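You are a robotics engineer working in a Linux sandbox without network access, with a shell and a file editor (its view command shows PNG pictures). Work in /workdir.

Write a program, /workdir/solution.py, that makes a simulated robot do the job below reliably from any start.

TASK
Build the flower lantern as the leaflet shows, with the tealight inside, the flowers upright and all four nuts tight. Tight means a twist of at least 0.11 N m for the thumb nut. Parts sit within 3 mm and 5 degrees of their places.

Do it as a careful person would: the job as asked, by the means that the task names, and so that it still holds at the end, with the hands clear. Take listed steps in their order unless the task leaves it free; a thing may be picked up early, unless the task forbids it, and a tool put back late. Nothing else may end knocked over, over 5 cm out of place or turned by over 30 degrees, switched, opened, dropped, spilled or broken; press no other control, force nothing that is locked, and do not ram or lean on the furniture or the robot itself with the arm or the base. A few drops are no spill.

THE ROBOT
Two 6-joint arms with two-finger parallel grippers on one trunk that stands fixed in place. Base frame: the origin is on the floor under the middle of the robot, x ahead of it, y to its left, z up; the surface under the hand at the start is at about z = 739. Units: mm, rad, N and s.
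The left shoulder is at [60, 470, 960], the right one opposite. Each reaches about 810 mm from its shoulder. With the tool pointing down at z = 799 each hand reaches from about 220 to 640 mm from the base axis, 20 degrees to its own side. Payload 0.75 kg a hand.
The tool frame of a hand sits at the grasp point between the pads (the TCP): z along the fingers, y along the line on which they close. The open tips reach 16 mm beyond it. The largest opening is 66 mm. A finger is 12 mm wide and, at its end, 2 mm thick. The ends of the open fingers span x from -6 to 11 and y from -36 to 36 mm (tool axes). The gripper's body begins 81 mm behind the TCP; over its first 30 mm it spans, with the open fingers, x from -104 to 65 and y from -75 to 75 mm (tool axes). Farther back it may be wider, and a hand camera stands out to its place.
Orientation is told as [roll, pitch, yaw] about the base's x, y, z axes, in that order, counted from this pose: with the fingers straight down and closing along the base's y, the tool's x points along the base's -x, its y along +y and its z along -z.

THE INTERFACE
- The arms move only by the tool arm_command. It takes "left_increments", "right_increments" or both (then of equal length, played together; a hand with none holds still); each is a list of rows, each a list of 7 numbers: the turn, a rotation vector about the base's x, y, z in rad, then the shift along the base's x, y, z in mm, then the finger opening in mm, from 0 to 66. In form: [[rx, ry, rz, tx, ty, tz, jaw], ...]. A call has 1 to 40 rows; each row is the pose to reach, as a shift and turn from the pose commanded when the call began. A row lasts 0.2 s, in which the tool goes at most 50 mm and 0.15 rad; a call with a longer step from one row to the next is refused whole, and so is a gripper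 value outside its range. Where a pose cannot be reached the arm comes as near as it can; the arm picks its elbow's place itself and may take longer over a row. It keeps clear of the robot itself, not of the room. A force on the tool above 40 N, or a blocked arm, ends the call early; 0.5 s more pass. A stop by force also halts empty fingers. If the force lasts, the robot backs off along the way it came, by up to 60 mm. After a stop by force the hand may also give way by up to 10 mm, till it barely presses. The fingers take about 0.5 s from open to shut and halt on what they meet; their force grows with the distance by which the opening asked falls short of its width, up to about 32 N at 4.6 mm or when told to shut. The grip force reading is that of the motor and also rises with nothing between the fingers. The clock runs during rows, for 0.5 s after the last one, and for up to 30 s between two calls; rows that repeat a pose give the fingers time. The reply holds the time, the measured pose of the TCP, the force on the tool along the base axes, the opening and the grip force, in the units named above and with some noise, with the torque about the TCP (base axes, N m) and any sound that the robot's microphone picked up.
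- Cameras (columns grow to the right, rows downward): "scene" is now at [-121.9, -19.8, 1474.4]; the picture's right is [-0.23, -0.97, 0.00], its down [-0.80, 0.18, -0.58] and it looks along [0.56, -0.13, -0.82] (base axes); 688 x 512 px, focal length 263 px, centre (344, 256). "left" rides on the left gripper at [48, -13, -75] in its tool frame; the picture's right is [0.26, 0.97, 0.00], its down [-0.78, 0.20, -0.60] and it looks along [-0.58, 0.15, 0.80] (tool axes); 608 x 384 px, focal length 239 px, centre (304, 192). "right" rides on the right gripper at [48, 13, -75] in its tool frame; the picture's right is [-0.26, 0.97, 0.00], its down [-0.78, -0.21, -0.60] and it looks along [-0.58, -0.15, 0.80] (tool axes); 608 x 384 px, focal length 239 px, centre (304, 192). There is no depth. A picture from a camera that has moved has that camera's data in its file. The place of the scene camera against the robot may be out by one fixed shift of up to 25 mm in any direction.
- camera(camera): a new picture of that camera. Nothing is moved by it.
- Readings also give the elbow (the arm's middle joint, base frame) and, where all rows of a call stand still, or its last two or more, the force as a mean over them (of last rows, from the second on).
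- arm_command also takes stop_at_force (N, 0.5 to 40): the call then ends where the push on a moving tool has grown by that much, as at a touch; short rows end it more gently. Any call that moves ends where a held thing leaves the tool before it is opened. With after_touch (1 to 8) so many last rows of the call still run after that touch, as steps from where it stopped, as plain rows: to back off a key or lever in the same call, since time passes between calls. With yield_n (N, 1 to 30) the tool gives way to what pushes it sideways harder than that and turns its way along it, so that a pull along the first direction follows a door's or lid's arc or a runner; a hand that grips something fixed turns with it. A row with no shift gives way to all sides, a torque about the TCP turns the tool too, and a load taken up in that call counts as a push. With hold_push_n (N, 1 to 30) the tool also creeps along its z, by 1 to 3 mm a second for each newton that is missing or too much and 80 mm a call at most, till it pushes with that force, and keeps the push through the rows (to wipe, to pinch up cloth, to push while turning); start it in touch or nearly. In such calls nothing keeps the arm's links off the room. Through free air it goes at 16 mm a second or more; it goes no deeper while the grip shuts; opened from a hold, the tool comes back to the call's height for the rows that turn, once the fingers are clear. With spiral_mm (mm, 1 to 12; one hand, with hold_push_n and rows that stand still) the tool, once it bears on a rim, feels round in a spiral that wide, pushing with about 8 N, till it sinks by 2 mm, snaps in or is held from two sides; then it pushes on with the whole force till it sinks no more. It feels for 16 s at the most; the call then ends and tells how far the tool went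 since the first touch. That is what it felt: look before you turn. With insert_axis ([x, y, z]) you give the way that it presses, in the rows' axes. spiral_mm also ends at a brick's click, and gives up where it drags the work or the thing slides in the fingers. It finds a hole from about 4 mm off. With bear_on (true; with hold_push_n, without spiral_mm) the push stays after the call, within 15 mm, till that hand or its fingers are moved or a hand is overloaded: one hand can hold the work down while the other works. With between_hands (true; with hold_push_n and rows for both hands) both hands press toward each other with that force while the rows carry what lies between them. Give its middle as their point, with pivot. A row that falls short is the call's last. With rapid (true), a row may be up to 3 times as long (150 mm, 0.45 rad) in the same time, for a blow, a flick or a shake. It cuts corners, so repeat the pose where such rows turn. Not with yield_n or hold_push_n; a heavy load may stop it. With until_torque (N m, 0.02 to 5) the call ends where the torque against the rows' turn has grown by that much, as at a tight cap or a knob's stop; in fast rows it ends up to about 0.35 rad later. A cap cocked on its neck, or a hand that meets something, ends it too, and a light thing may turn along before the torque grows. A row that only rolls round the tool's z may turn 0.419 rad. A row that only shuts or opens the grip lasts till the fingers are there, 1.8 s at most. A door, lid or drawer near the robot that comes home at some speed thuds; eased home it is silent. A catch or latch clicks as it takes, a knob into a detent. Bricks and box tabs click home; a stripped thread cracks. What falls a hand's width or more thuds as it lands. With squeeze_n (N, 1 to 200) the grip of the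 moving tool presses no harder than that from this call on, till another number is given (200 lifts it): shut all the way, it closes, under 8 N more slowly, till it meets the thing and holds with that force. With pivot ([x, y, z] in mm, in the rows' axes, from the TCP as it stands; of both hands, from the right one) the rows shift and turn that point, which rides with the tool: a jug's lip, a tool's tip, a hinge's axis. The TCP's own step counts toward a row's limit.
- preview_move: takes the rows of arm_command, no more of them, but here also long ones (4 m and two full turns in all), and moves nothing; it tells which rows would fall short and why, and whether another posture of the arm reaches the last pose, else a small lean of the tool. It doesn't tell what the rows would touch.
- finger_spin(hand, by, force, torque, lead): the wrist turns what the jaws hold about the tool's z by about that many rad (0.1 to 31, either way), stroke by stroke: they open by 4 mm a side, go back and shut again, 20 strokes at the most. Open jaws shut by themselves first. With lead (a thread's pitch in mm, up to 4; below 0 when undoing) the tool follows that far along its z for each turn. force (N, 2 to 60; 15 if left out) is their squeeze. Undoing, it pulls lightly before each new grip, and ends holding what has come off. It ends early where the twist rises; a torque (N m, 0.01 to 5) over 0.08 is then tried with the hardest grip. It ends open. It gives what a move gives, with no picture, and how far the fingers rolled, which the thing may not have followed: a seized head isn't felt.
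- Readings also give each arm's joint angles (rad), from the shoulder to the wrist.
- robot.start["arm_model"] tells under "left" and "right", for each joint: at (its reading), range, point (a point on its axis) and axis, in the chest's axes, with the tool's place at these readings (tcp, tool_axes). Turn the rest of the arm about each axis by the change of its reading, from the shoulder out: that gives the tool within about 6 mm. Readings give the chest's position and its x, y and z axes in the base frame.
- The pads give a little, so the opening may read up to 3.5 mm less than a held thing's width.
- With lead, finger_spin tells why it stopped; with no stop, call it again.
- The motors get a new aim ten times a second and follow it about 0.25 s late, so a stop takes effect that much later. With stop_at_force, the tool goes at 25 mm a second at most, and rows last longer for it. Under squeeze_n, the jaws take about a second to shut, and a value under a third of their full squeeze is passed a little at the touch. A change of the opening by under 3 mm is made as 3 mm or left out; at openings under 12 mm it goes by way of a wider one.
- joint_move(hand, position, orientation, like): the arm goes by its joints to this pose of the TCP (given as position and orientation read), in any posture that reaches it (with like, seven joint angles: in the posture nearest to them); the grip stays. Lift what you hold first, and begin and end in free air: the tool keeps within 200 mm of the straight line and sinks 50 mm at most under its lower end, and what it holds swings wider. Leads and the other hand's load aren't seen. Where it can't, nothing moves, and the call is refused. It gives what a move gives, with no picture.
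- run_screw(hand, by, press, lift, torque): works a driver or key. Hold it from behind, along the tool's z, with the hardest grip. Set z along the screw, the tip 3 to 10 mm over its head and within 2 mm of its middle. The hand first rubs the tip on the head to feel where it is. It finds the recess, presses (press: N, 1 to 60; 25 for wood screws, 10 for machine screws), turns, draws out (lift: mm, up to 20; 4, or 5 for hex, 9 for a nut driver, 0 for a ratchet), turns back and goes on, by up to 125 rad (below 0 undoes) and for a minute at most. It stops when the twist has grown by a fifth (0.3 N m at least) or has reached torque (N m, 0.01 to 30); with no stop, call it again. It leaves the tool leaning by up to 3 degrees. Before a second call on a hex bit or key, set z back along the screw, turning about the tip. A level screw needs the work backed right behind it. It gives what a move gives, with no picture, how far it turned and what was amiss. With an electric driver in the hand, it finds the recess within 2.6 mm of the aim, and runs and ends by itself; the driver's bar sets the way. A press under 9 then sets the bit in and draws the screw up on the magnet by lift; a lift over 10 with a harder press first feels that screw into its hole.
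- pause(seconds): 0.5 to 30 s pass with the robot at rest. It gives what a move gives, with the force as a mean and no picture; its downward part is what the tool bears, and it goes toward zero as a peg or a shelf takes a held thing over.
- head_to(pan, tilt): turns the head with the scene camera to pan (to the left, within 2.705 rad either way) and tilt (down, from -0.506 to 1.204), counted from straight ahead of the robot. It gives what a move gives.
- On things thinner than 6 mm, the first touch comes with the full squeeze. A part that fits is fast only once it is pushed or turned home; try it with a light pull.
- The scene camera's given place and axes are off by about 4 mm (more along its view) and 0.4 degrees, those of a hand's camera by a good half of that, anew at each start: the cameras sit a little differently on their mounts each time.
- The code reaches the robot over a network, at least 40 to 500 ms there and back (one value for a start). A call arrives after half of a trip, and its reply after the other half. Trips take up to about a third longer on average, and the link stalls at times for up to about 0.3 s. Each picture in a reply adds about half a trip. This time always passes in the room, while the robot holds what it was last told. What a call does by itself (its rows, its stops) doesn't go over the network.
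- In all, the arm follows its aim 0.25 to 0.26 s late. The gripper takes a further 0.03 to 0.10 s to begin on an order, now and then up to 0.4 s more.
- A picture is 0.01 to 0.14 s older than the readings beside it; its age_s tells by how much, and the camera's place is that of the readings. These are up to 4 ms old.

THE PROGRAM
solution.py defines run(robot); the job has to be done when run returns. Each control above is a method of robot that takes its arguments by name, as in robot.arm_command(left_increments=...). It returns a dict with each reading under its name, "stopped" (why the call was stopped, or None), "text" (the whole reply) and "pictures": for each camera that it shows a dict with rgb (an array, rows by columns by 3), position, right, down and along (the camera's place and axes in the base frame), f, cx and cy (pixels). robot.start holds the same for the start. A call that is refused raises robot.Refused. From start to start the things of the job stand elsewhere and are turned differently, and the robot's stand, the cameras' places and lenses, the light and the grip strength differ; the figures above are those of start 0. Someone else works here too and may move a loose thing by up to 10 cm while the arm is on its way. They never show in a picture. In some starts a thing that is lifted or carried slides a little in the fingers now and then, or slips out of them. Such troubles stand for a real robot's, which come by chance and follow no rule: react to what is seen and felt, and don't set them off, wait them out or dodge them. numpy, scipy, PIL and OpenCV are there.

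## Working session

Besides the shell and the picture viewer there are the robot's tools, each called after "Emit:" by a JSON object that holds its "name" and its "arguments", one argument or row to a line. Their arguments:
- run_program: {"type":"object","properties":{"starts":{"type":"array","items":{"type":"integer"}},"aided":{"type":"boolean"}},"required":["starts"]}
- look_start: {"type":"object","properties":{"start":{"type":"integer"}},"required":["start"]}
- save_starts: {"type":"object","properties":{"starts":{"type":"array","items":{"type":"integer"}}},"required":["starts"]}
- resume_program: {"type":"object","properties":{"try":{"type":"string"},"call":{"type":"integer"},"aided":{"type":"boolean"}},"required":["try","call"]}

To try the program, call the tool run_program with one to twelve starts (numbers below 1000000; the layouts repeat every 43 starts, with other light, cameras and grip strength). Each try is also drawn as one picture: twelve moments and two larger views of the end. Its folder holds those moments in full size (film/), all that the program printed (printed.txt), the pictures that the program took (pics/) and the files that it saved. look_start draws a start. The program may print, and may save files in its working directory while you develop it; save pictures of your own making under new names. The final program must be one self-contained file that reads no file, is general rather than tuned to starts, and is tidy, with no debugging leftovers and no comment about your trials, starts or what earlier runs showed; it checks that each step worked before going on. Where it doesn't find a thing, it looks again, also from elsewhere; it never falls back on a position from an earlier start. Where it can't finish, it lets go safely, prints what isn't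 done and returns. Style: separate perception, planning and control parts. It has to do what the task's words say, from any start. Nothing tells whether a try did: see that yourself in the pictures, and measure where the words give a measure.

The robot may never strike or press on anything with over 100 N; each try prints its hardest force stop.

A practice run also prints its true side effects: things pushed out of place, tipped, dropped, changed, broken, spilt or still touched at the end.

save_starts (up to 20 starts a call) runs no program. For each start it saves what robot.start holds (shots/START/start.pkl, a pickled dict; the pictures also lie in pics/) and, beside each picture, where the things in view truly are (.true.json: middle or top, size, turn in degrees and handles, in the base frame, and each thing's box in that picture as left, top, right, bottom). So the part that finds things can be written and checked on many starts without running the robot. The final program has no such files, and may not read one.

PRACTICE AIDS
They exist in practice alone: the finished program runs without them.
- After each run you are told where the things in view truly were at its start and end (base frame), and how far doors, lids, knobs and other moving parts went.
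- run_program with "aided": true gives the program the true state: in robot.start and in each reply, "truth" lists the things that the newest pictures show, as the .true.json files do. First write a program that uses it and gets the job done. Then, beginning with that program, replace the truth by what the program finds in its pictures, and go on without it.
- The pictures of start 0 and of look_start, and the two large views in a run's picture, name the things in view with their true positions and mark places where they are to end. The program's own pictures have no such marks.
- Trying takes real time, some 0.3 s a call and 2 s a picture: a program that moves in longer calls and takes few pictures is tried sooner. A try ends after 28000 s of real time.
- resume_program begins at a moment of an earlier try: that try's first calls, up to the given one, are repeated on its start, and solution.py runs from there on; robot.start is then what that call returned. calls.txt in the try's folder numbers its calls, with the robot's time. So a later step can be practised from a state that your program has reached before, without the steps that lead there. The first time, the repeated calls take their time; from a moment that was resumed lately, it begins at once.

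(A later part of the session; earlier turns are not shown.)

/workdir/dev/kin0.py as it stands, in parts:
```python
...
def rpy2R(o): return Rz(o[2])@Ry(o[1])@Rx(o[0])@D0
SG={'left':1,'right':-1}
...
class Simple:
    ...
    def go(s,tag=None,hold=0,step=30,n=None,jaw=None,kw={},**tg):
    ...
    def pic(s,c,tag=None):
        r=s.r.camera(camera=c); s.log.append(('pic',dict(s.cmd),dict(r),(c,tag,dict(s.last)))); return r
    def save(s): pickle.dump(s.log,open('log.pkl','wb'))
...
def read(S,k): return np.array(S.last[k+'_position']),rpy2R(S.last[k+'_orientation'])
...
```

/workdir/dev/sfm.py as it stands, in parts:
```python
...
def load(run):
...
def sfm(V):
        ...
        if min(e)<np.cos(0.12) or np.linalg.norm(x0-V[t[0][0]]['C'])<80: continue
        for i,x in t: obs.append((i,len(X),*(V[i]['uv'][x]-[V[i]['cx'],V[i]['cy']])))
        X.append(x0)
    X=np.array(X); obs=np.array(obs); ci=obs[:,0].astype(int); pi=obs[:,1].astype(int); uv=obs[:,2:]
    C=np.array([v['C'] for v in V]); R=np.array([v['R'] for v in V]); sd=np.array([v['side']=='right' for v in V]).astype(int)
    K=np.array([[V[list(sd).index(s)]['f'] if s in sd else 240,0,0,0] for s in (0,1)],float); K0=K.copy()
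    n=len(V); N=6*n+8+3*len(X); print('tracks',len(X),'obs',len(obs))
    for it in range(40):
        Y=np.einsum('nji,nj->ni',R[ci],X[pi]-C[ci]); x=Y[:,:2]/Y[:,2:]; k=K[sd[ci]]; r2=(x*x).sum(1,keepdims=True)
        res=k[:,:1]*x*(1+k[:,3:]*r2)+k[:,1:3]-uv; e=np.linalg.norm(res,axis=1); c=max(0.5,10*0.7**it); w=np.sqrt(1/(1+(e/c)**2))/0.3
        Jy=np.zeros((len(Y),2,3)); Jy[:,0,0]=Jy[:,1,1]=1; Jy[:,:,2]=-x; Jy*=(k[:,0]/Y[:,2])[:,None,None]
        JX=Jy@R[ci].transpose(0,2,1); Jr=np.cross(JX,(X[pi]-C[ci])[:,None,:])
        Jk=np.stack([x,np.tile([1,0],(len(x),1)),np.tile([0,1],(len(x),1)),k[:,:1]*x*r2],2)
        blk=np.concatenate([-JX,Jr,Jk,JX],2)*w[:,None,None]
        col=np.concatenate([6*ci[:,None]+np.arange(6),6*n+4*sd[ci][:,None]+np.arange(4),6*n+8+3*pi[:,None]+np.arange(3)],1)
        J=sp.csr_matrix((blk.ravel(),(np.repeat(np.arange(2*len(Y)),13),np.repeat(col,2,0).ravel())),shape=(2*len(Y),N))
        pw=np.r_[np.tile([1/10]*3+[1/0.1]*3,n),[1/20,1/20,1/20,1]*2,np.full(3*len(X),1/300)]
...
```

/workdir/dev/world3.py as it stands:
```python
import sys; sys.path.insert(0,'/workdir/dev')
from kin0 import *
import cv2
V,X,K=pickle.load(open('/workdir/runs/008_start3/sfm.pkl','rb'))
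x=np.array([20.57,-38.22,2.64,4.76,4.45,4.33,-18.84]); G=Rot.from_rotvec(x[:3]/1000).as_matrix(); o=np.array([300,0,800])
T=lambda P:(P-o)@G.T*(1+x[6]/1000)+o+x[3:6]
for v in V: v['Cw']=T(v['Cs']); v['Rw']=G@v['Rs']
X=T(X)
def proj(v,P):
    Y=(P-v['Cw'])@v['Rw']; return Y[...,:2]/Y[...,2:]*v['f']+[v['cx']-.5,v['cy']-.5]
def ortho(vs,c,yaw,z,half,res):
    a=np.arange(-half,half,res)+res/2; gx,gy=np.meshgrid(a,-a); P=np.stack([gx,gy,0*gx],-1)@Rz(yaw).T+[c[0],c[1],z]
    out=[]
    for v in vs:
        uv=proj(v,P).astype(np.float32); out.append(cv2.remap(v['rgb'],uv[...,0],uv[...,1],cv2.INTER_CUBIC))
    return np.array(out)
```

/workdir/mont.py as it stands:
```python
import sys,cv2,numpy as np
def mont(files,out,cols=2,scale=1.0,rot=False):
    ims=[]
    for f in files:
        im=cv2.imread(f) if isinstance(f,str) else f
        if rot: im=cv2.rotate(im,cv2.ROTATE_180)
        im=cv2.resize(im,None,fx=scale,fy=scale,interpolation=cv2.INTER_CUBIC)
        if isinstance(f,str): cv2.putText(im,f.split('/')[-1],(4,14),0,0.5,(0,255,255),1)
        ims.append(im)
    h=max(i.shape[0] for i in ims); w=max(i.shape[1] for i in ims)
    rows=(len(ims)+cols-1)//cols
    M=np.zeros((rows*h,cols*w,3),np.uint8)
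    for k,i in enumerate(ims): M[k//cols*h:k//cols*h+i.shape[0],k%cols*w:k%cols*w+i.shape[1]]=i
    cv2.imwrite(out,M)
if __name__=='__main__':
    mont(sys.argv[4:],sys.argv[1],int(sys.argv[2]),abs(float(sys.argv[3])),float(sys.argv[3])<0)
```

View /tmp/a.png

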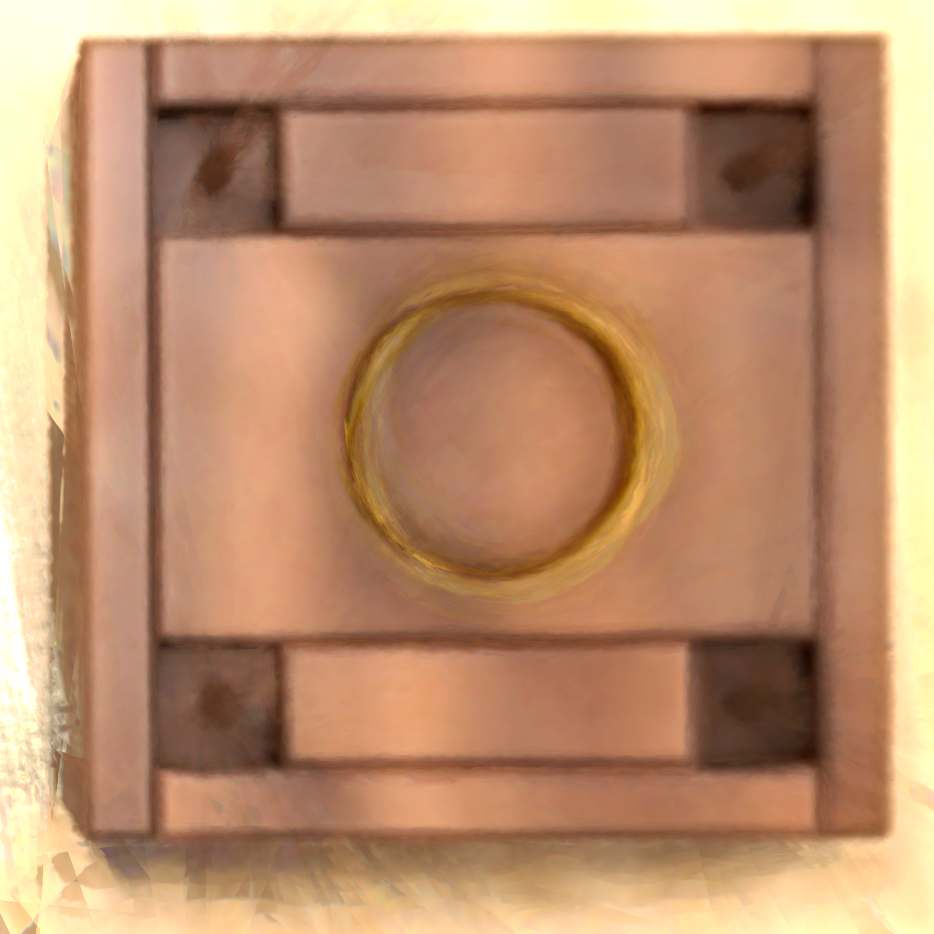

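View /tmp/b.png

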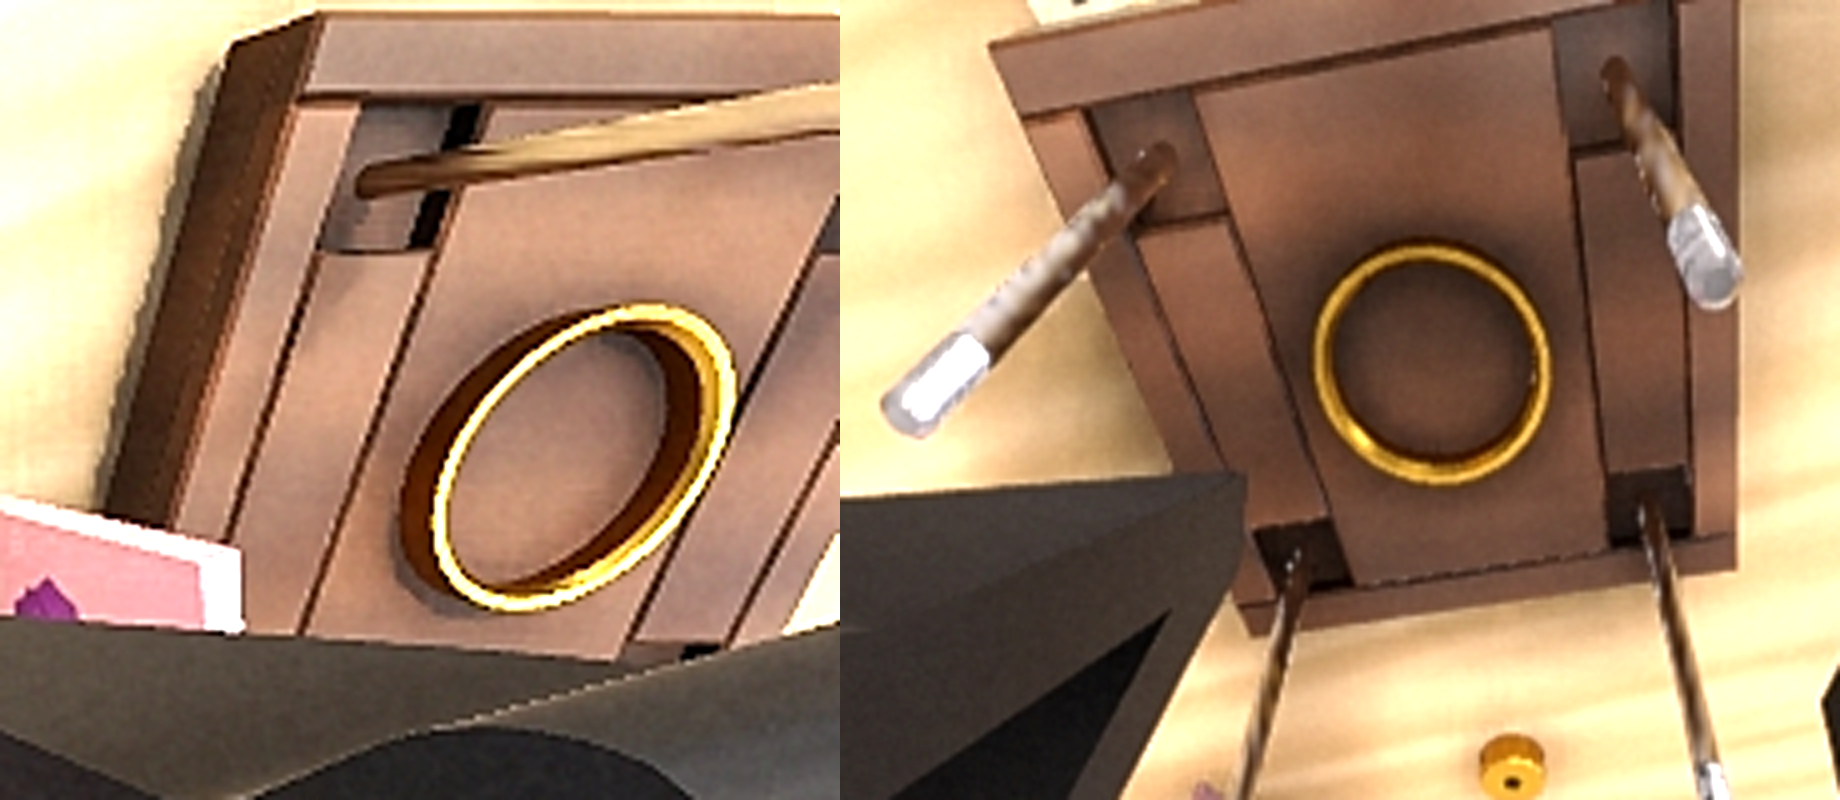

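```bash
cd /workdir; python3 - <<'E'
import sys; sys.path.insert(0,'dev')
from kin0 import *
from mont import mont
np.set_printoptions(precision=2,suppress=True,linewidth=200)
ims=[]
for i in range(46):
    s=pickle.load(open(f'shots/{i}/start.pkl','rb'))
    if i<6:
      for k in SG:
        P=s['pictures'][k]; R=rpy2R(s[k+'_orientation']); print(i,k,R.T@(P['position']-s[k+'_position']),R.T@P['along'],P['f'],P['cx'],P['cy'],s['arm_model'][k]['point'][1],s['pictures']['scene']['f'])
    if i<35: ims.append(s['pictures']['right' if i%2 else 'left']['rgb'][...,::-1].copy())
mont(ims,'/tmp/a.png',5,0.55)
E
```

```text
0 left [ 47.88 -12.8  -75.13] [-0.58  0.15  0.8 ] 239.1 304.0 192.0 [60.0, 470.0, 0.0] 263.1
0 right [ 47.9   12.67 -74.86] [-0.58 -0.15  0.8 ] 239.1 304.0 192.0 [60.0, -470.0, 0.0] 263.1
1 left [ 47.73 -12.17 -75.41] [-0.58  0.15  0.8 ] 239.1 304.0 192.0 [60.0, 470.0, 0.0] 273.9
1 right [ 47.57  12.63 -74.78] [-0.58 -0.15  0.8 ] 239.1 304.0 192.0 [60.0, -470.0, 0.0] 273.9
2 left [ 47.7  -12.77 -75.26] [-0.58  0.16  0.8 ] 239.1 304.0 192.0 [60.0, 470.0, 0.0] 321.8
2 right [ 47.51  12.62 -74.91] [-0.58 -0.15  0.8 ] 239.1 304.0 192.0 [60.0, -470.0, 0.0] 321.8
3 left [ 47.9  -12.52 -75.38] [-0.58  0.15  0.8 ] 239.1 304.0 192.0 [60.0, 470.0, 0.0] 262.3
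3 right [ 48.24  12.95 -74.6 ] [-0.58 -0.15  0.8 ] 239.1 304.0 192.0 [60.0, -470.0, 0.0] 262.3
4 left [ 47.75 -13.07 -75.47] [-0.58  0.15  0.8 ] 239.1 304.0 192.0 [60.0, 470.0, 0.0] 303.1
4 right [ 47.95  12.52 -74.69] [-0.58 -0.15  0.8 ] 239.1 304.0 192.0 [60.0, -470.0, 0.0] 303.1
5 left [ 48.45 -12.82 -74.68] [-0.58  0.15  0.8 ] 239.1 304.0 192.0 [60.0, 470.0, 0.0] 284.7
5 right [ 47.47  12.05 -74.7 ] [-0.58 -0.15  0.8 ] 239.1 304.0 192.0 [60.0, -470.0, 0.0] 284.7
```

View /tmp/a.png

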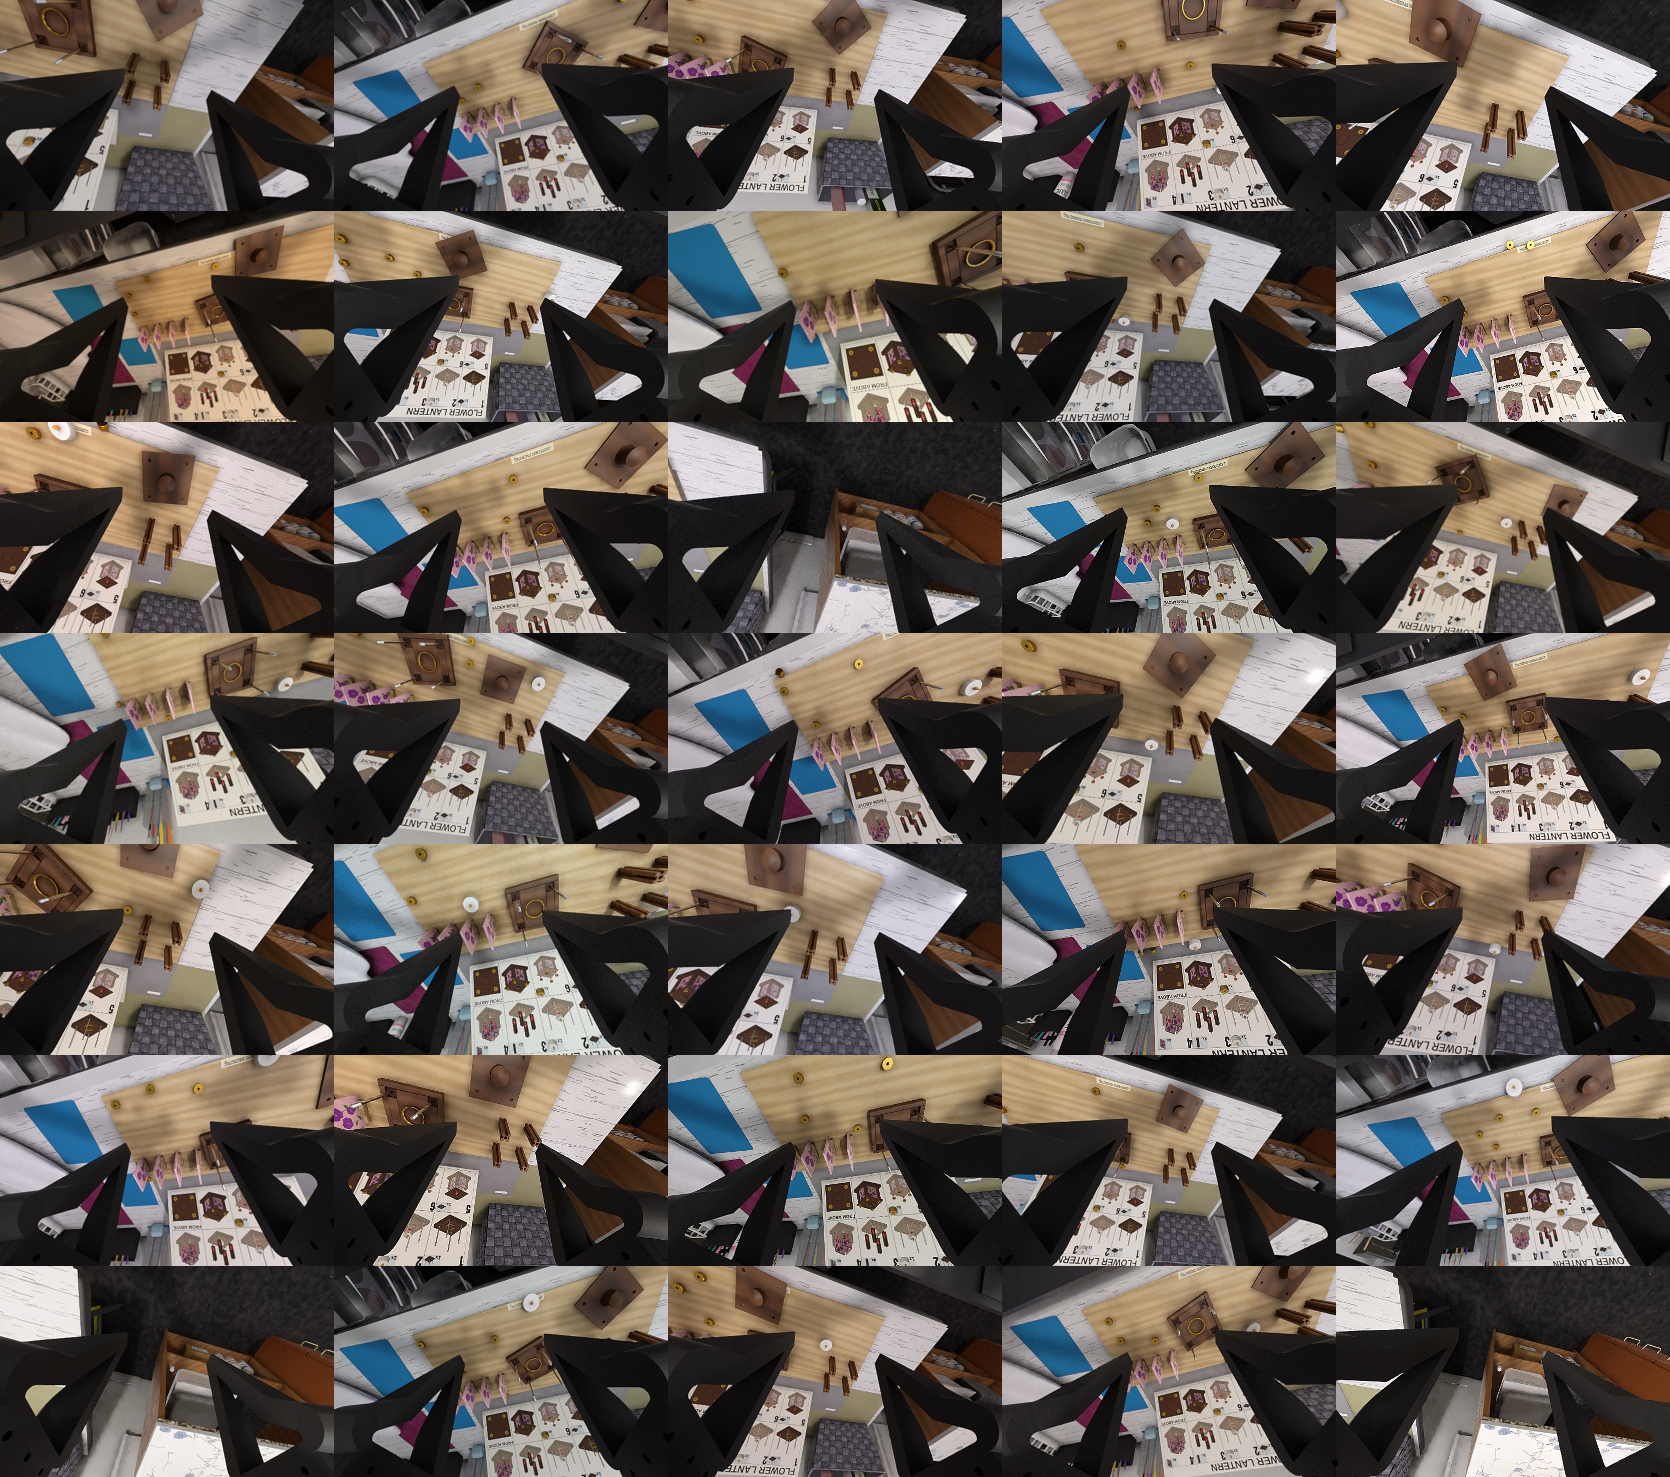

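```bash
cd /workdir; python3 - <<'E'
import sys; sys.path.insert(0,'dev')
from kin0 import *
A=[]
for i in range(46):
    s=pickle.load(open(f'shots/{i}/start.pkl','rb'))
    A.append(s['left_position']+s['right_position']+s['chest position']+s['head pan, tilt'])
    if abs(s['left_position'][1]-150)>80 or abs(s['right_position'][1]+150)>80 or max(map(abs,s['left_orientation']+s['right_orientation']))>.03: print(i,s['left_position'],s['left_orientation'],s['left_joint angles'],s['right_position'],s['right_orientation'])
A=np.array(A); np.set_printoptions(precision=2,suppress=True,linewidth=200); print(A.min(0));print(A.max(0))
E
```

```text
6 [306.5, 177.9, 1095.2] [0.009, 0.005, -0.002] [0.869, 0.093, 0.0, 1.34, 0.0, 1.721, 0.869] [286.8, -41.2, 1047.3] [-0.012, 0.005, 0.0]
8 [330.8, 256.7, 1066.3] [0.007, 0.007, -0.001] [0.667, -0.044, 0.0, 1.6, 0.0, 1.593, 0.665] [378.0, -644.8, 1013.5] [0.019, 0.033, -0.002]
10 [346.0, 295.4, 992.0] [0.004, 0.008, -0.002] [0.546, -0.047, 0.0, 1.855, 0.002, 1.344, 0.545] [351.4, -39.7, 989.6] [-0.013, 0.008, 0.004]
11 [340.0, 703.3, 1045.3] [-0.021, 0.03, 0.002] [-0.693, 0.042, 0.0, 1.571, -0.003, 1.566, -0.691] [325.6, -138.8, 994.1] [-0.009, 0.005, 0.002]
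12 [291.5, 749.8, 1016.0] [-0.026, 0.021, 0.0] [-0.88, 0.045, 0.0, 1.665, 0.0, 1.466, -0.88] [343.5, -85.6, 990.9] [-0.009, 0.007, 0.002]
15 [338.7, 102.6, 1001.5] [0.009, 0.005, -0.004] [0.922, 0.368, 0.0, 1.26, 0.0, 1.524, 0.918] [343.3, -238.7, 1078.8] [-0.005, 0.008, 0.0]
16 [311.2, 169.8, 1093.7] [0.009, 0.007, -0.002] [0.874, 0.127, 0.0, 1.3, 0.0, 1.728, 0.873] [281.7, -67.8, 1059.7] [-0.013, 0.007, 0.0]
17 [338.5, 703.2, 1007.2] [-0.021, 0.03, 0.0] [-0.696, 0.051, 0.0, 1.686, -0.003, 1.442, -0.696] [370.1, -194.6, 1024.7] [-0.007, 0.007, 0.002]
21 [439.4, 284.0, 1018.0] [0.005, 0.01, -0.002] [0.456, 0.227, 0.0, 1.414, 0.0, 1.513, 0.454] [344.6, -82.3, 1021.0] [-0.012, 0.009, 0.0]
25 [301.5, 187.0, 1077.8] [0.009, 0.007, 0.0] [0.864, 0.051, 0.0, 1.449, 0.0, 1.653, 0.864] [350.1, -52.0, 1005.3] [-0.011, 0.009, 0.0]
27 [371.9, 287.7, 1040.1] [0.005, 0.009, -0.002] [0.529, 0.014, 0.0, 1.621, 0.002, 1.517, 0.527] [342.8, -87.4, 1009.2] [-0.01, 0.008, 0.002]
28 [311.6, 169.0, 1096.2] [0.009, 0.007, -0.002] [0.874, 0.131, 0.0, 1.286, 0.0, 1.737, 0.873] [362.1, -673.0, 1035.9] [0.021, 0.03, 0.0]
29 [421.6, 316.2, 1065.9] [0.006, 0.007, -0.002] [0.401, 0.12, 0.0, 1.4, -0.002, 1.63, 0.4] [285.1, -49.3, 1044.3] [-0.013, 0.007, 0.0]
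30 [321.7, 720.2, 985.8] [-0.026, 0.028, 0.003] [-0.763, 0.063, 0.0, 1.744, -0.002, 1.374, -0.757] [325.2, -139.9, 1016.7] [-0.009, 0.005, 0.001]
34 [301.6, 740.8, 1002.3] [-0.025, 0.023, 0.0] [-0.843, 0.051, 0.0, 1.703, -0.002, 1.421, -0.843] [331.1, -124.3, 1042.6] [-0.007, 0.009, 0.0]
36 [323.4, 719.1, 996.4] [-0.023, 0.024, 0.0] [-0.757, 0.052, 0.0, 1.721, 0.0, 1.401, -0.757] [313.8, -164.0, 1062.9] [-0.007, 0.005, 0.002]
37 [462.6, 326.8, 1015.1] [0.002, 0.01, -0.002] [0.34, 0.243, 0.0, 1.401, 0.002, 1.508, 0.339] [374.9, -647.3, 955.7] [0.014, 0.03, -0.002]
40 [299.5, 190.1, 1082.5] [0.01, 0.007, -0.002] [0.864, 0.042, 0.0, 1.445, 0.0, 1.667, 0.862] [350.9, -48.5, 966.3] [-0.012, 0.007, 0.0]
[ 261.2   100.9   966.6   262.   -673.    955.7    -0.2    -0.2   959.7    -0.4     0.71]
[ 462.6   749.8  1096.2   385.5   -39.7  1085.3     0.2     0.2   960.2     0.32    1.07]
```

```bash
cd /workdir; export OMP_NUM_THREADS=1 OPENBLAS_NUM_THREADS=1; cat > /tmp/an.py <<'E'
import sys; sys.path.insert(0,'/workdir/dev')
from world3 import *
for z in range(760,1100,30):
    m=(X[:,2]>z)&(X[:,2]<z+30)&(X[:,0]>540)&(abs(X[:,1])<500)
    if m.sum()>2: print(z,m.sum(),np.percentile(X[m,0],[5,50,95]).round(),np.percentile(X[m,1],[0,50,100]).round())
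E
python3 /tmp/an.py
cat > dev/p1_basics.py <<'E'
"""Builds the flower lantern of the leaflet: tealight, posts, panes, roof and thumb nuts.

Lengths are in mm, angles in rad, poses are 4 x 4 matrices in the robot's base frame.
"""
import itertools

import cv2
import numpy as np
from scipy import ndimage
from scipy.spatial.transform import Rotation

# ======================================================================================
# Geometry
# ======================================================================================

UP = np.array([0.0, 0.0, 1.0])
SIDES = {"left": 1, "right": -1}


class Trouble(Exception):
    """A step did not work out."""


def rot(vector):
    return Rotation.from_rotvec(vector).as_matrix()


def rotvec(matrix):
    return Rotation.from_matrix(matrix).as_rotvec()


def rot_x(a):
    c, s = np.cos(a), np.sin(a)
    return np.array([[1, 0, 0], [0, c, -s], [0, s, c]])


def rot_y(a):
    c, s = np.cos(a), np.sin(a)
    return np.array([[c, 0, s], [0, 1, 0], [-s, 0, c]])


def rot_z(a):
    c, s = np.cos(a), np.sin(a)
    return np.array([[c, -s, 0], [s, c, 0], [0, 0, 1]])


def pose(position=(0, 0, 0), axes=None):
    T = np.eye(4)
    T[:3, 3] = position
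    if axes is not None:
        T[:3, :3] = axes
    return T


def inverse(T):
    return pose(-T[:3, :3].T @ T[:3, 3], T[:3, :3].T)


def apply(T, points):
    return np.asarray(points, float) @ T[:3, :3].T + T[:3, 3]


def shifted(T, shift):
    return pose(T[:3, 3] + shift, T[:3, :3])


def raised(T, height):
    return shifted(T, UP * height)


def difference(to, start):
    """Shift and rotation vector, along the base axes, that lead from start to to."""
    return np.r_[to[:3, 3] - start[:3, 3], rotvec(to[:3, :3] @ start[:3, :3].T)]


def moved(T, step):
    return pose(T[:3, 3] + step[:3], rot(step[3:]) @ T[:3, :3])


def unit(v):
    return v / np.maximum(np.linalg.norm(v, axis=-1, keepdims=True), 1e-9)


def wrap(angle, period=2 * np.pi):
    return (angle + period / 2) % period - period / 2


def yaw_of(T):
    return np.arctan2(T[1, 0] - T[0, 1], T[0, 0] + T[1, 1])


def tilt_of(T):
    return np.arccos(np.clip(T[2, 2], -1, 1))


def standing(x, y, z, yaw=0.0):
    return pose((x, y, z), rot_z(yaw))


def turn_between(a, b):
    """The shortest rotation that takes direction a to direction b."""
    axis = np.cross(a, b)
    return rot(unit(axis) * np.arctan2(np.linalg.norm(axis), a @ b))


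POINTING_DOWN = np.diag([-1.0, 1.0, -1.0])


def tool_axes(roll, pitch, yaw):
    return rot_z(yaw) @ rot_y(pitch) @ rot_x(roll) @ POINTING_DOWN


class Kinematics:
    """One arm's linkage, and how its true posture and camera differ from the readings."""

    UPPER_ARM = np.array([59.55, 0.0, 300.0])
    FOREARM = 300.0
    HAND = 199.7
    WRIST_TO_TOOL = np.array([[0, 0, 1.0], [0, 1, 0], [-1, 0, 0]])
    # Spread of the errors: joint offsets, sag of the joints, shift and turn of the camera.
    ERROR_SPREAD = np.array([0.03, 0.01, 0.01, 0.06, 0.05, 0.05,
                             1e-5, 0.004, 0.004, 0.01, 0.004, 1e-5,
                             1.5, 1.5, 1.5, 0.003, 0.003, 0.003])

    def __init__(self, shoulder, mount):
        self.shoulder = np.asarray(shoulder, float)
        self.mount = mount
        self.errors = np.zeros(len(self.ERROR_SPREAD))

    def links(self, q):
        """Elbow, wrist, the six joint axes and the tool's pose."""
        R = rot_z(q[0]) @ rot_y(q[1])
        elbow = self.shoulder + R @ self.UPPER_ARM
        fore = R @ rot_y(q[2] - np.pi / 2)
        wrist = elbow + fore[:, 0] * self.FOREARM
        hand = fore @ rot_x(q[3]) @ rot_y(q[4])
        axes = np.array([UP, R[:, 1], R[:, 1], fore[:, 0], hand[:, 1], hand[:, 0]])
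        return elbow, wrist, axes, pose(wrist + hand[:, 0] * self.HAND, hand @ rot_x(q[5]) @ self.WRIST_TO_TOOL)

    def forward(self, q):
        return self.links(q)[3]

    def jacobian(self, q, point=None):
        elbow, wrist, axes, T = self.links(q)
        pivots = np.array([self.shoulder, self.shoulder, elbow, wrist, wrist, wrist])
        return np.vstack([np.cross(axes, (T[:3, 3] if point is None else point) - pivots).T, axes.T])

    def solve(self, T):
        """Joint angles with the elbow up, or None beyond the arm's reach."""
        w = T[:3, 3] - T[:3, 2] * self.HAND - self.shoulder
        out, distance, upper = np.hypot(w[0], w[1]), np.linalg.norm(w), np.linalg.norm(self.UPPER_ARM)
        cosine = (upper ** 2 + distance ** 2 - self.FOREARM ** 2) / (2 * upper * distance)
        if abs(cosine) > 1:
            return None
        lean = np.arctan2(out, w[2]) - np.arccos(cosine)
        fore = np.arctan2(out - upper * np.sin(lean), w[2] - upper * np.cos(lean))
        waist, shoulder = np.arctan2(w[1], w[0]), lean - np.arctan2(self.UPPER_ARM[0], self.UPPER_ARM[2])
        W = (rot_z(waist) @ rot_y(fore - np.pi / 2)).T @ T[:3, :3] @ self.WRIST_TO_TOOL.T
        return np.array([waist, shoulder, fore - shoulder, np.arctan2(W[1, 0], -W[2, 0]),
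                         np.arccos(np.clip(W[0, 0], -1, 1)), np.arctan2(W[0, 1], W[0, 2])])

    def weight_arms(self, q):
        """Lever of the hand's weight about each joint, in forearm lengths."""
        T = self.forward(q)
        return -self.jacobian(q, T[:3, 3] - 130 * T[:3, 2])[2] / self.FOREARM

    def deviation(self, q, errors=None):
        """True minus read joint angles."""
        errors = self.errors if errors is None else errors
        return errors[:6] + errors[6:12] * self.weight_arms(q)

    def camera_in_tool(self, errors=None):
        return moved(self.mount, (self.errors if errors is None else errors)[12:])

    def true_tool(self, q, errors=None):
        return self.forward(q + self.deviation(q, errors))

    def true_camera(self, q, errors=None):
        return self.true_tool(q, errors) @ self.camera_in_tool(errors)

    def reading_for(self, T):
        """The joint readings at which the tool truly is at T, or None."""
        q = self.solve(T)
        return None if q is None else q - self.deviation(q - self.errors[:6])
E
cat > dev/p2_calib.py <<'E'


# ======================================================================================
# Perception: pictures and self-calibration
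# ======================================================================================

def camera_pose(picture):
    u, _, vt = np.linalg.svd(np.array([picture["right"], picture["down"], picture["along"]], float).T)
    return pose(picture["position"], u @ vt)


class View:
    """A picture of a hand's camera, with the arm's posture when it was taken."""

    def __init__(self, picture, side, kinematics, opening):
        self.rgb = np.asarray(picture["rgb"], np.uint8)
        self.f = picture["f"]
        self.centre = np.array([picture["cx"], picture["cy"]]) - 0.5
        self.side, self.kinematics, self.opening = side, kinematics, opening
        self.joints = kinematics.solve(camera_pose(picture) @ inverse(kinematics.mount))
        self.locate()

    def locate(self):
        self.tool = self.kinematics.true_tool(self.joints)
        self.camera = self.tool @ self.kinematics.camera_in_tool()
        self.eye = self.camera[:3, 3]

    def project(self, points):
        """Pixels of points, and how far they lie along the view."""
        local = (points - self.eye) @ self.camera[:3, :3]
        depth = local[..., 2]
        return local[..., :2] / np.maximum(depth, 1.0)[..., None] * self.f + self.centre, depth

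    def rays(self, pixels):
        flat = (np.asarray(pixels, float) - self.centre) / self.f
        return unit(np.concatenate([flat, np.ones(flat.shape[:-1] + (1,))], -1) @ self.camera[:3, :3].T)


def feature_tracks(views, masks):
    """Points of the room that several views show: lists of (view's index, pixel)."""
    sift = cv2.SIFT_create(1500, contrastThreshold=0.012, enable_precise_upscale=True)
    pixels, descriptors = [], []
    for view, mask in zip(views, masks):
        keys, d = sift.detectAndCompute(cv2.cvtColor(view.rgb, cv2.COLOR_RGB2GRAY), mask.astype(np.uint8))
        pixels.append(np.array([k.pt for k in keys]).reshape(-1, 2))
        descriptors.append(None if len(keys) < 10 else np.sqrt(d / d.sum(1, keepdims=True)))
    parent = {}

    def root(a):
        while parent.setdefault(a, a) != a:
            a = parent[a]
        return a

    for i, j in itertools.combinations(range(len(views)), 2):
        if descriptors[i] is None or descriptors[j] is None:
            continue
        likeness = descriptors[i] @ descriptors[j].T
        rows = np.arange(len(likeness))
        best, second = np.argpartition(-likeness, 1, axis=1)[:, :2].T
        distinct = 1 - likeness[rows, best] < 0.6 * (1 - likeness[rows, second])
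        a = rows[distinct & (likeness.argmax(0)[best] == rows)]
        if len(a) < 12:
            continue
        flat = [(pixels[k][n] - views[k].centre) / views[k].f for k, n in ((i, a), (j, best[a]))]
        _, agree = cv2.findEssentialMat(*flat, np.eye(3), cv2.RANSAC, 0.995, 0.9 / views[i].f, 300)
        if agree is not None and agree.sum() >= 11:
            for n in a[agree[:, 0] > 0]:
                parent[root((i, n))] = root((j, best[n]))
    groups = {}
    for key in list(parent):
        groups.setdefault(root(key), []).append(key)
    return [[(i, pixels[i][n]) for i, n in group] for group in groups.values()
            if len({i for i, _ in group}) == len(group)]


def triangulate(eyes, rays):
    across = np.eye(3) - rays[:, :, None] * rays[:, None, :]
    return np.linalg.solve(across.sum(0) + 1e-9 * np.eye(3), np.einsum("nij,nj->i", across, eyes))


def calibrate(views, masks):
    """Finds both arms' errors by bundle adjustment. Returns the points of the room that it used."""
    arms = {view.side: view.kinematics for view in views}
    size = len(Kinematics.ERROR_SPREAD)
    first = {side: size * k for k, side in enumerate(arms)}
    points, seen = [], []
    for track in feature_tracks(views, masks):
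        eyes = np.array([views[i].eye for i, _ in track])
        rays = np.array([views[i].rays(pixel) for i, pixel in track])
        point = triangulate(eyes, rays)
        if ((rays @ rays.T).min() < np.cos(0.12) and np.linalg.norm(point - eyes, axis=1).min() > 100
                and (unit(point - eyes) * rays).sum(1).min() > np.cos(0.15)):
            seen += [(i, len(points), *((pixel - views[i].centre) / views[i].f)) for i, pixel in track]
            points.append(point)
    if len(points) < 60:
        raise Trouble("too few features to calibrate the arms")
    points, seen = np.array(points), np.array(seen)
    of_view, of_point, measured = seen[:, 0].astype(int), seen[:, 1].astype(int), seen[:, 2:]
    firmness = np.tile(Kinematics.ERROR_SPREAD, len(arms)) ** -2.0
    for step in range(30):
        slopes = np.zeros((len(views), 6, len(firmness)))
        for view, slope in zip(views, slopes):
            view.locate()
            for k, nudge in enumerate(1e-5 * np.eye(size)):
                nudged = view.kinematics.true_camera(view.joints, view.kinematics.errors + nudge)
                slope[:, first[view.side] + k] = difference(nudged, view.camera) / 1e-5
        cameras = np.array([view.camera for view in views])[of_view]
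        lever = points[of_point] - cameras[:, :3, 3]
        local = np.einsum("nji,nj->ni", cameras[:, :3, :3], lever)
        depth = np.maximum(local[:, 2:], 20.0)
        miss = (local[:, :2] / depth - measured) * views[0].f
        by_local = np.concatenate([np.tile(np.eye(2), (len(miss), 1, 1)), -(local[:, :2] / depth)[..., None]], 2)
        by_point = by_local * (views[0].f / depth)[..., None] @ cameras[:, :3, :3].transpose(0, 2, 1)
        by_error = np.concatenate([-by_point, np.cross(by_point, lever[:, None])], 2) @ slopes[of_view]
        distance = np.linalg.norm(miss, axis=1)
        weight = 1 / (1 + (distance / max(0.6, 12 * 0.8 ** step)) ** 2) / 0.4 ** 2
        own = np.tile(np.eye(3) / 200.0 ** 2, (len(points), 1, 1))
        mixed, pull = np.zeros((len(points), len(firmness), 3)), np.zeros((len(points), 3))
        np.add.at(own, of_point, np.einsum("n,nki,nkj->nij", weight, by_point, by_point))
        np.add.at(mixed, of_point, np.einsum("n,nki,nkj->nij", weight, by_error, by_point))
        np.add.at(pull, of_point, -np.einsum("n,nki,nk->ni", weight, by_point, miss))
        flat, flat_weight = by_error.reshape(-1, len(firmness)), np.repeat(weight, 2)
        errors = np.concatenate([arm.errors for arm in arms.values()])
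        own = np.linalg.inv(own)
        carried = mixed @ own
        change = np.linalg.solve(
            flat.T * flat_weight @ flat + np.diag(firmness) - np.einsum("pik,pjk->ij", carried, mixed, optimize=True),
            -flat.T @ (flat_weight * miss.ravel()) - firmness * errors - np.einsum("pik,pk->i", carried, pull))
        points += np.einsum("pij,pj->pi", own, pull - change @ mixed)
        for side, arm in arms.items():
            arm.errors = arm.errors + change[first[side]:first[side] + size]
    for view in views:
        view.locate()
    if np.median(distance) > 1.0:
        raise Trouble("the arms could not be calibrated")
    return points[np.bincount(of_point, distance < 1.0) >= 3]
E
cat > dev/views.py <<'E'
SURVEY=[(300,330,1000,0,0.2,-0.2),(430,340,980,0.1,-0.1,0.6),(540,300,965,0,-0.35,-0.3),(520,150,965,-0.35,-0.4,-0.9),(430,130,990,-0.35,-0.1,-1.6),
(400,200,950,0.05,0.15,-2.3),(290,130,1020,-0.25,0.1,-1.2),(250,130,980,-0.1,0.15,-0.3),(350,150,950,0.2,-0.2,0.5),(450,140,950,-0.15,-0.25,0.0),(400,250,1040,0,0,-0.6)]
E
cat > solution.py <<'E'
import sys; sys.path.insert(0,'/workdir/dev')
from kin0 import *
from views import SURVEY
def run(robot):
    S=Simple(robot)
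    try: body(S)
    finally: S.save()
def body(S):
    for x,y,z,r,p,w in SURVEY:
        S.go(hold=3,**{k:([x,y*s,z],rpy2R([r*s,p,w*s])) for k,s in SG.items()})
        for k in SG: S.pic(k,'survey')
    T=S.r.start['truth']; 
    import json; tr={}
    for t in (T if isinstance(T,list) else sum(T.values(),[])): tr.setdefault(t['name'],[]).append(np.array(t['centre']))
    # the other gripper
    S.go(left=([380,130,960],rpy2R([0,0,0])),right=([330,-130,1010],rpy2R([0,0,0])),hold=2)
    S.go(right=([380,-60,1040],rpy2R([0,-0.9,1.5])),hold=3)
    for yaw in [0,0.6,-0.8,-1.57,-2.4,-3.1]:
        S.go(left=([380,150,960],rpy2R([0,0,yaw])),hold=3); S.pic('right','grip')
    S.go(left=([380,150,960],rpy2R([0,0,-1.57])),hold=3)
    for j in [50,36,24,18,10,4,0]:
        S.go(left=([380,150,960],rpy2R([0,0,-1.57])),hold=4,jaw=j); S.pic('right','grip'); S.pic('left','jaw')
    S.go(left=([380,150,960],rpy2R([0,0,0])),hold=4,jaw=66)
    S.go(right=([330,-330,1010],rpy2R([0,0,0])),hold=2)
    def close(k,c,dz,offs):
        for dx,dy,yaw,pitch in offs:
            S.go(**{k:(c+[dx,dy,dz],rpy2R([0,pitch,yaw]))},hold=3); S.pic(k,'close')
        S.go(**{k:(np.r_[c[:2],940],rpy2R([0,0,0]))})
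    A=[(10,0,0,0),(25,0,0,0),(10,-15,-1,0),(0,-25,-1.5,0)]; B=[(a,-b,-c,d) for a,b,c,d in A]
    for k,c,dz,o in [('left',[400,183,842],40,A),('left',[302,166,792],45,A),('right',[337,-199,762],40,B),('right',[445,-196,836],40,B),('left',[307,0,870],40,A)]:
        c=np.array(c,float); S.go(**{k:(np.r_[c[:2],940],rpy2R([0,0,0]))}); close(k,c,dz,o)
    S.go(left=([520,40,880],rpy2R([0,-0.5,-0.7]))); 
    for z in (850,830): S.go(left=([520,40,z],rpy2R([0,-0.5,-0.7])),hold=3); S.pic('left','close')
    S.go(left=([520,40,930],rpy2R([0,-0.5,-0.7]))); 
E
```

```text
760 55 [575. 612. 824.] [-267.   50.  418.]
790 168 [616. 628. 770.] [-274.   91.  436.]
820 97 [632. 647. 765.] [-268.   30.  433.]
850 104 [649. 658. 761.] [-242.   44.  489.]
880 102 [670. 679. 758.] [-241.   42.  489.]
910 56 [684. 693. 755.] [-233.  -66.  458.]
940 23 [707. 749. 755.] [-138.  289.  443.]
970 29 [716. 726. 748.] [-163.  -43.  370.]
```

Emit:
{"name": "run_program", "arguments": {
  "starts": [3],
  "aided": true
}}

```text
start 3: the program ran to its end; ended at 181 s after 127 calls; force stops 0; side effects: none; picture: runs/010_start3/film.png
truly, at the start (base frame, mm): lantern base middle [307.0, -18.0, 809.0], turned -99.0 degrees; battery tealight middle [523.0, 37.0, 769.0], turned 12.0 degrees; lantern roof middle [302.0, 166.0, 771.0], turned -19.0 degrees; grooved post middle [475.0, 255.0, 796.0], turned -90.0 degrees; flower pane middle [445.0, -140.0, 793.0], turned 0.0 degrees; grooved post middle [475.0, 183.0, 796.0], turned -90.0 degrees; flower pane middle [445.0, -196.0, 793.0], turned 0.0 degrees; grooved post middle [400.0, 255.0, 796.0], turned -90.0 degrees; flower pane middle [445.0, -252.0, 793.0], turned 0.0 degrees; grooved post middle [400.0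, 183.0, 796.0], turned -90.0 degrees; flower pane middle [445.0, -308.0, 793.0], turned 0.0 degrees; thumb nut middle [337.0, -199.0, 756.0], turned -39.0 degrees; thumb nut middle [433.0, -44.0, 756.0], turned 175.0 degrees; thumb nut middle [536.0, -246.0, 752.0], turned -30.0 degrees; lantern making board middle [375.0, -20.0, 752.0], turned -90.0 degrees; grey silicone mat middle [478.0, -3.0, 741.0], turned 180.0 degrees
truly, at the end (base frame, mm): lantern base middle [307.0, -18.0, 809.0], turned -99.0 degrees; battery tealight middle [523.0, 37.0, 769.0], turned 12.0 degrees; lantern roof middle [302.0, 166.0, 771.0], turned -19.0 degrees; grooved post middle [475.0, 255.0, 796.0], turned -90.0 degrees; flower pane middle [445.0, -140.0, 793.0], turned 0.0 degrees; grooved post middle [475.0, 183.0, 796.0], turned -90.0 degrees; flower pane middle [445.0, -196.0, 793.0], turned 0.0 degrees; grooved post middle [400.0, 255.0, 796.0], turned -90.0 degrees; flower pane middle [445.0, -252.0, 793.0], turned 0.0 degrees; grooved post middle [400.0, 183.0, 796.0], turned -90.0 degrees; flower pane middle [445.0, -308.0, 793.0], turned 0.0 degrees; thumb nut middle [337.0, -199.0, 756.0], turned -39.0 degrees; thumb nut middle [433.0, -44.0, 756.0], turned 175.0 degrees; thumb nut middle [504.0, -323.0, 757.0], turned 21.0 degrees; thumb nut middle [536.0, -246.0, 752.0], turned -30.0 degrees; grey silicone mat middle [478.0, -3.0, 741.0], turned 180.0 degrees
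```

```bash
cd /workdir; export OMP_NUM_THREADS=1 OPENBLAS_NUM_THREADS=1; cat > dev/off10.py <<'E'
import sys,pickle,time,os; sys.path.insert(0,'/workdir/dev')
exec(open('/workdir/dev/p1_basics.py').read()+open('/workdir/dev/p2_calib.py').read())
np.set_printoptions(precision=2,suppress=True,linewidth=200)
L=pickle.load(open('/workdir/runs/010_start3/log.pkl','rb')); st=L[0][2]
KIN={}
for k,s in SIDES.items():
    T=pose(st[k+'_position'],tool_axes(*st[k+'_orientation']))
    KIN[k]=Kinematics([60,470*s,960],inverse(T)@camera_pose(st['pictures'][k]))
V=[]
for kind,cmd,r,tag in L:
    if kind=='pic':
        v=View(r['pictures'][tag[0]],tag[0],KIN[tag[0]],tag[2][tag[0]+'_grip_width']); v.tag=tag[1]; v.last=tag[2]; V.append(v)
sv=[v for v in V if v.tag=='survey']
masks={s:cv2.erode((np.percentile([v.rgb.mean(2) for v in sv if v.side==s],85,axis=0)>90).astype(np.uint8),np.ones((9,9))) for s in SIDES}
if os.path.exists('/tmp/cal10.pkl') and __name__!='__main__':
    E=pickle.load(open('/tmp/cal10.pkl','rb'))
    for k in KIN: KIN[k].errors=E[k]
else:
    t=time.time(); X=calibrate(sv,[masks[v.side] for v in sv]); print(len(X),time.time()-t)
    for k in KIN: print(k); print((KIN[k].errors*np.r_[[1000]*12,1,1,1,[1000]*3]).reshape(3,6))
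    pickle.dump({k:KIN[k].errors for k in KIN},open('/tmp/cal10.pkl','wb'))
    m=(abs(X[:,0]-375)<150)&(abs(X[:,1]+20)<320); print(np.histogram(X[m,2],np.arange(735,780,1))[0])
    from mont import mont
    mont([v.rgb[...,::-1].copy() for v in sv],'/tmp/a.png',5,0.55)
    mont([v.rgb[::-1,::-1,::-1].copy() for v in V if v.tag=='grip'][:9],'/tmp/b.png',3,1)
for v in V: v.locate()
E
PYTHONPATH=/workdir python3 dev/off10.py
```

```text
Traceback (most recent call last):
  File "/workdir/dev/off10.py", line 2, in <module>
    exec(open('/workdir/dev/p1_basics.py').read()+open('/workdir/dev/p2_calib.py').read())
    ~~~~^^^^^^^^^^^^^^^^^^^^^^^^^^^^^^^^^^^^^^^^^^^^^^^^^^^^^^^^^^^^^^^^^^^^^^^^^^^^^^^^^^
  File "<string>", line 7, in <module>
ModuleNotFoundError: No module named 'cv2'
```

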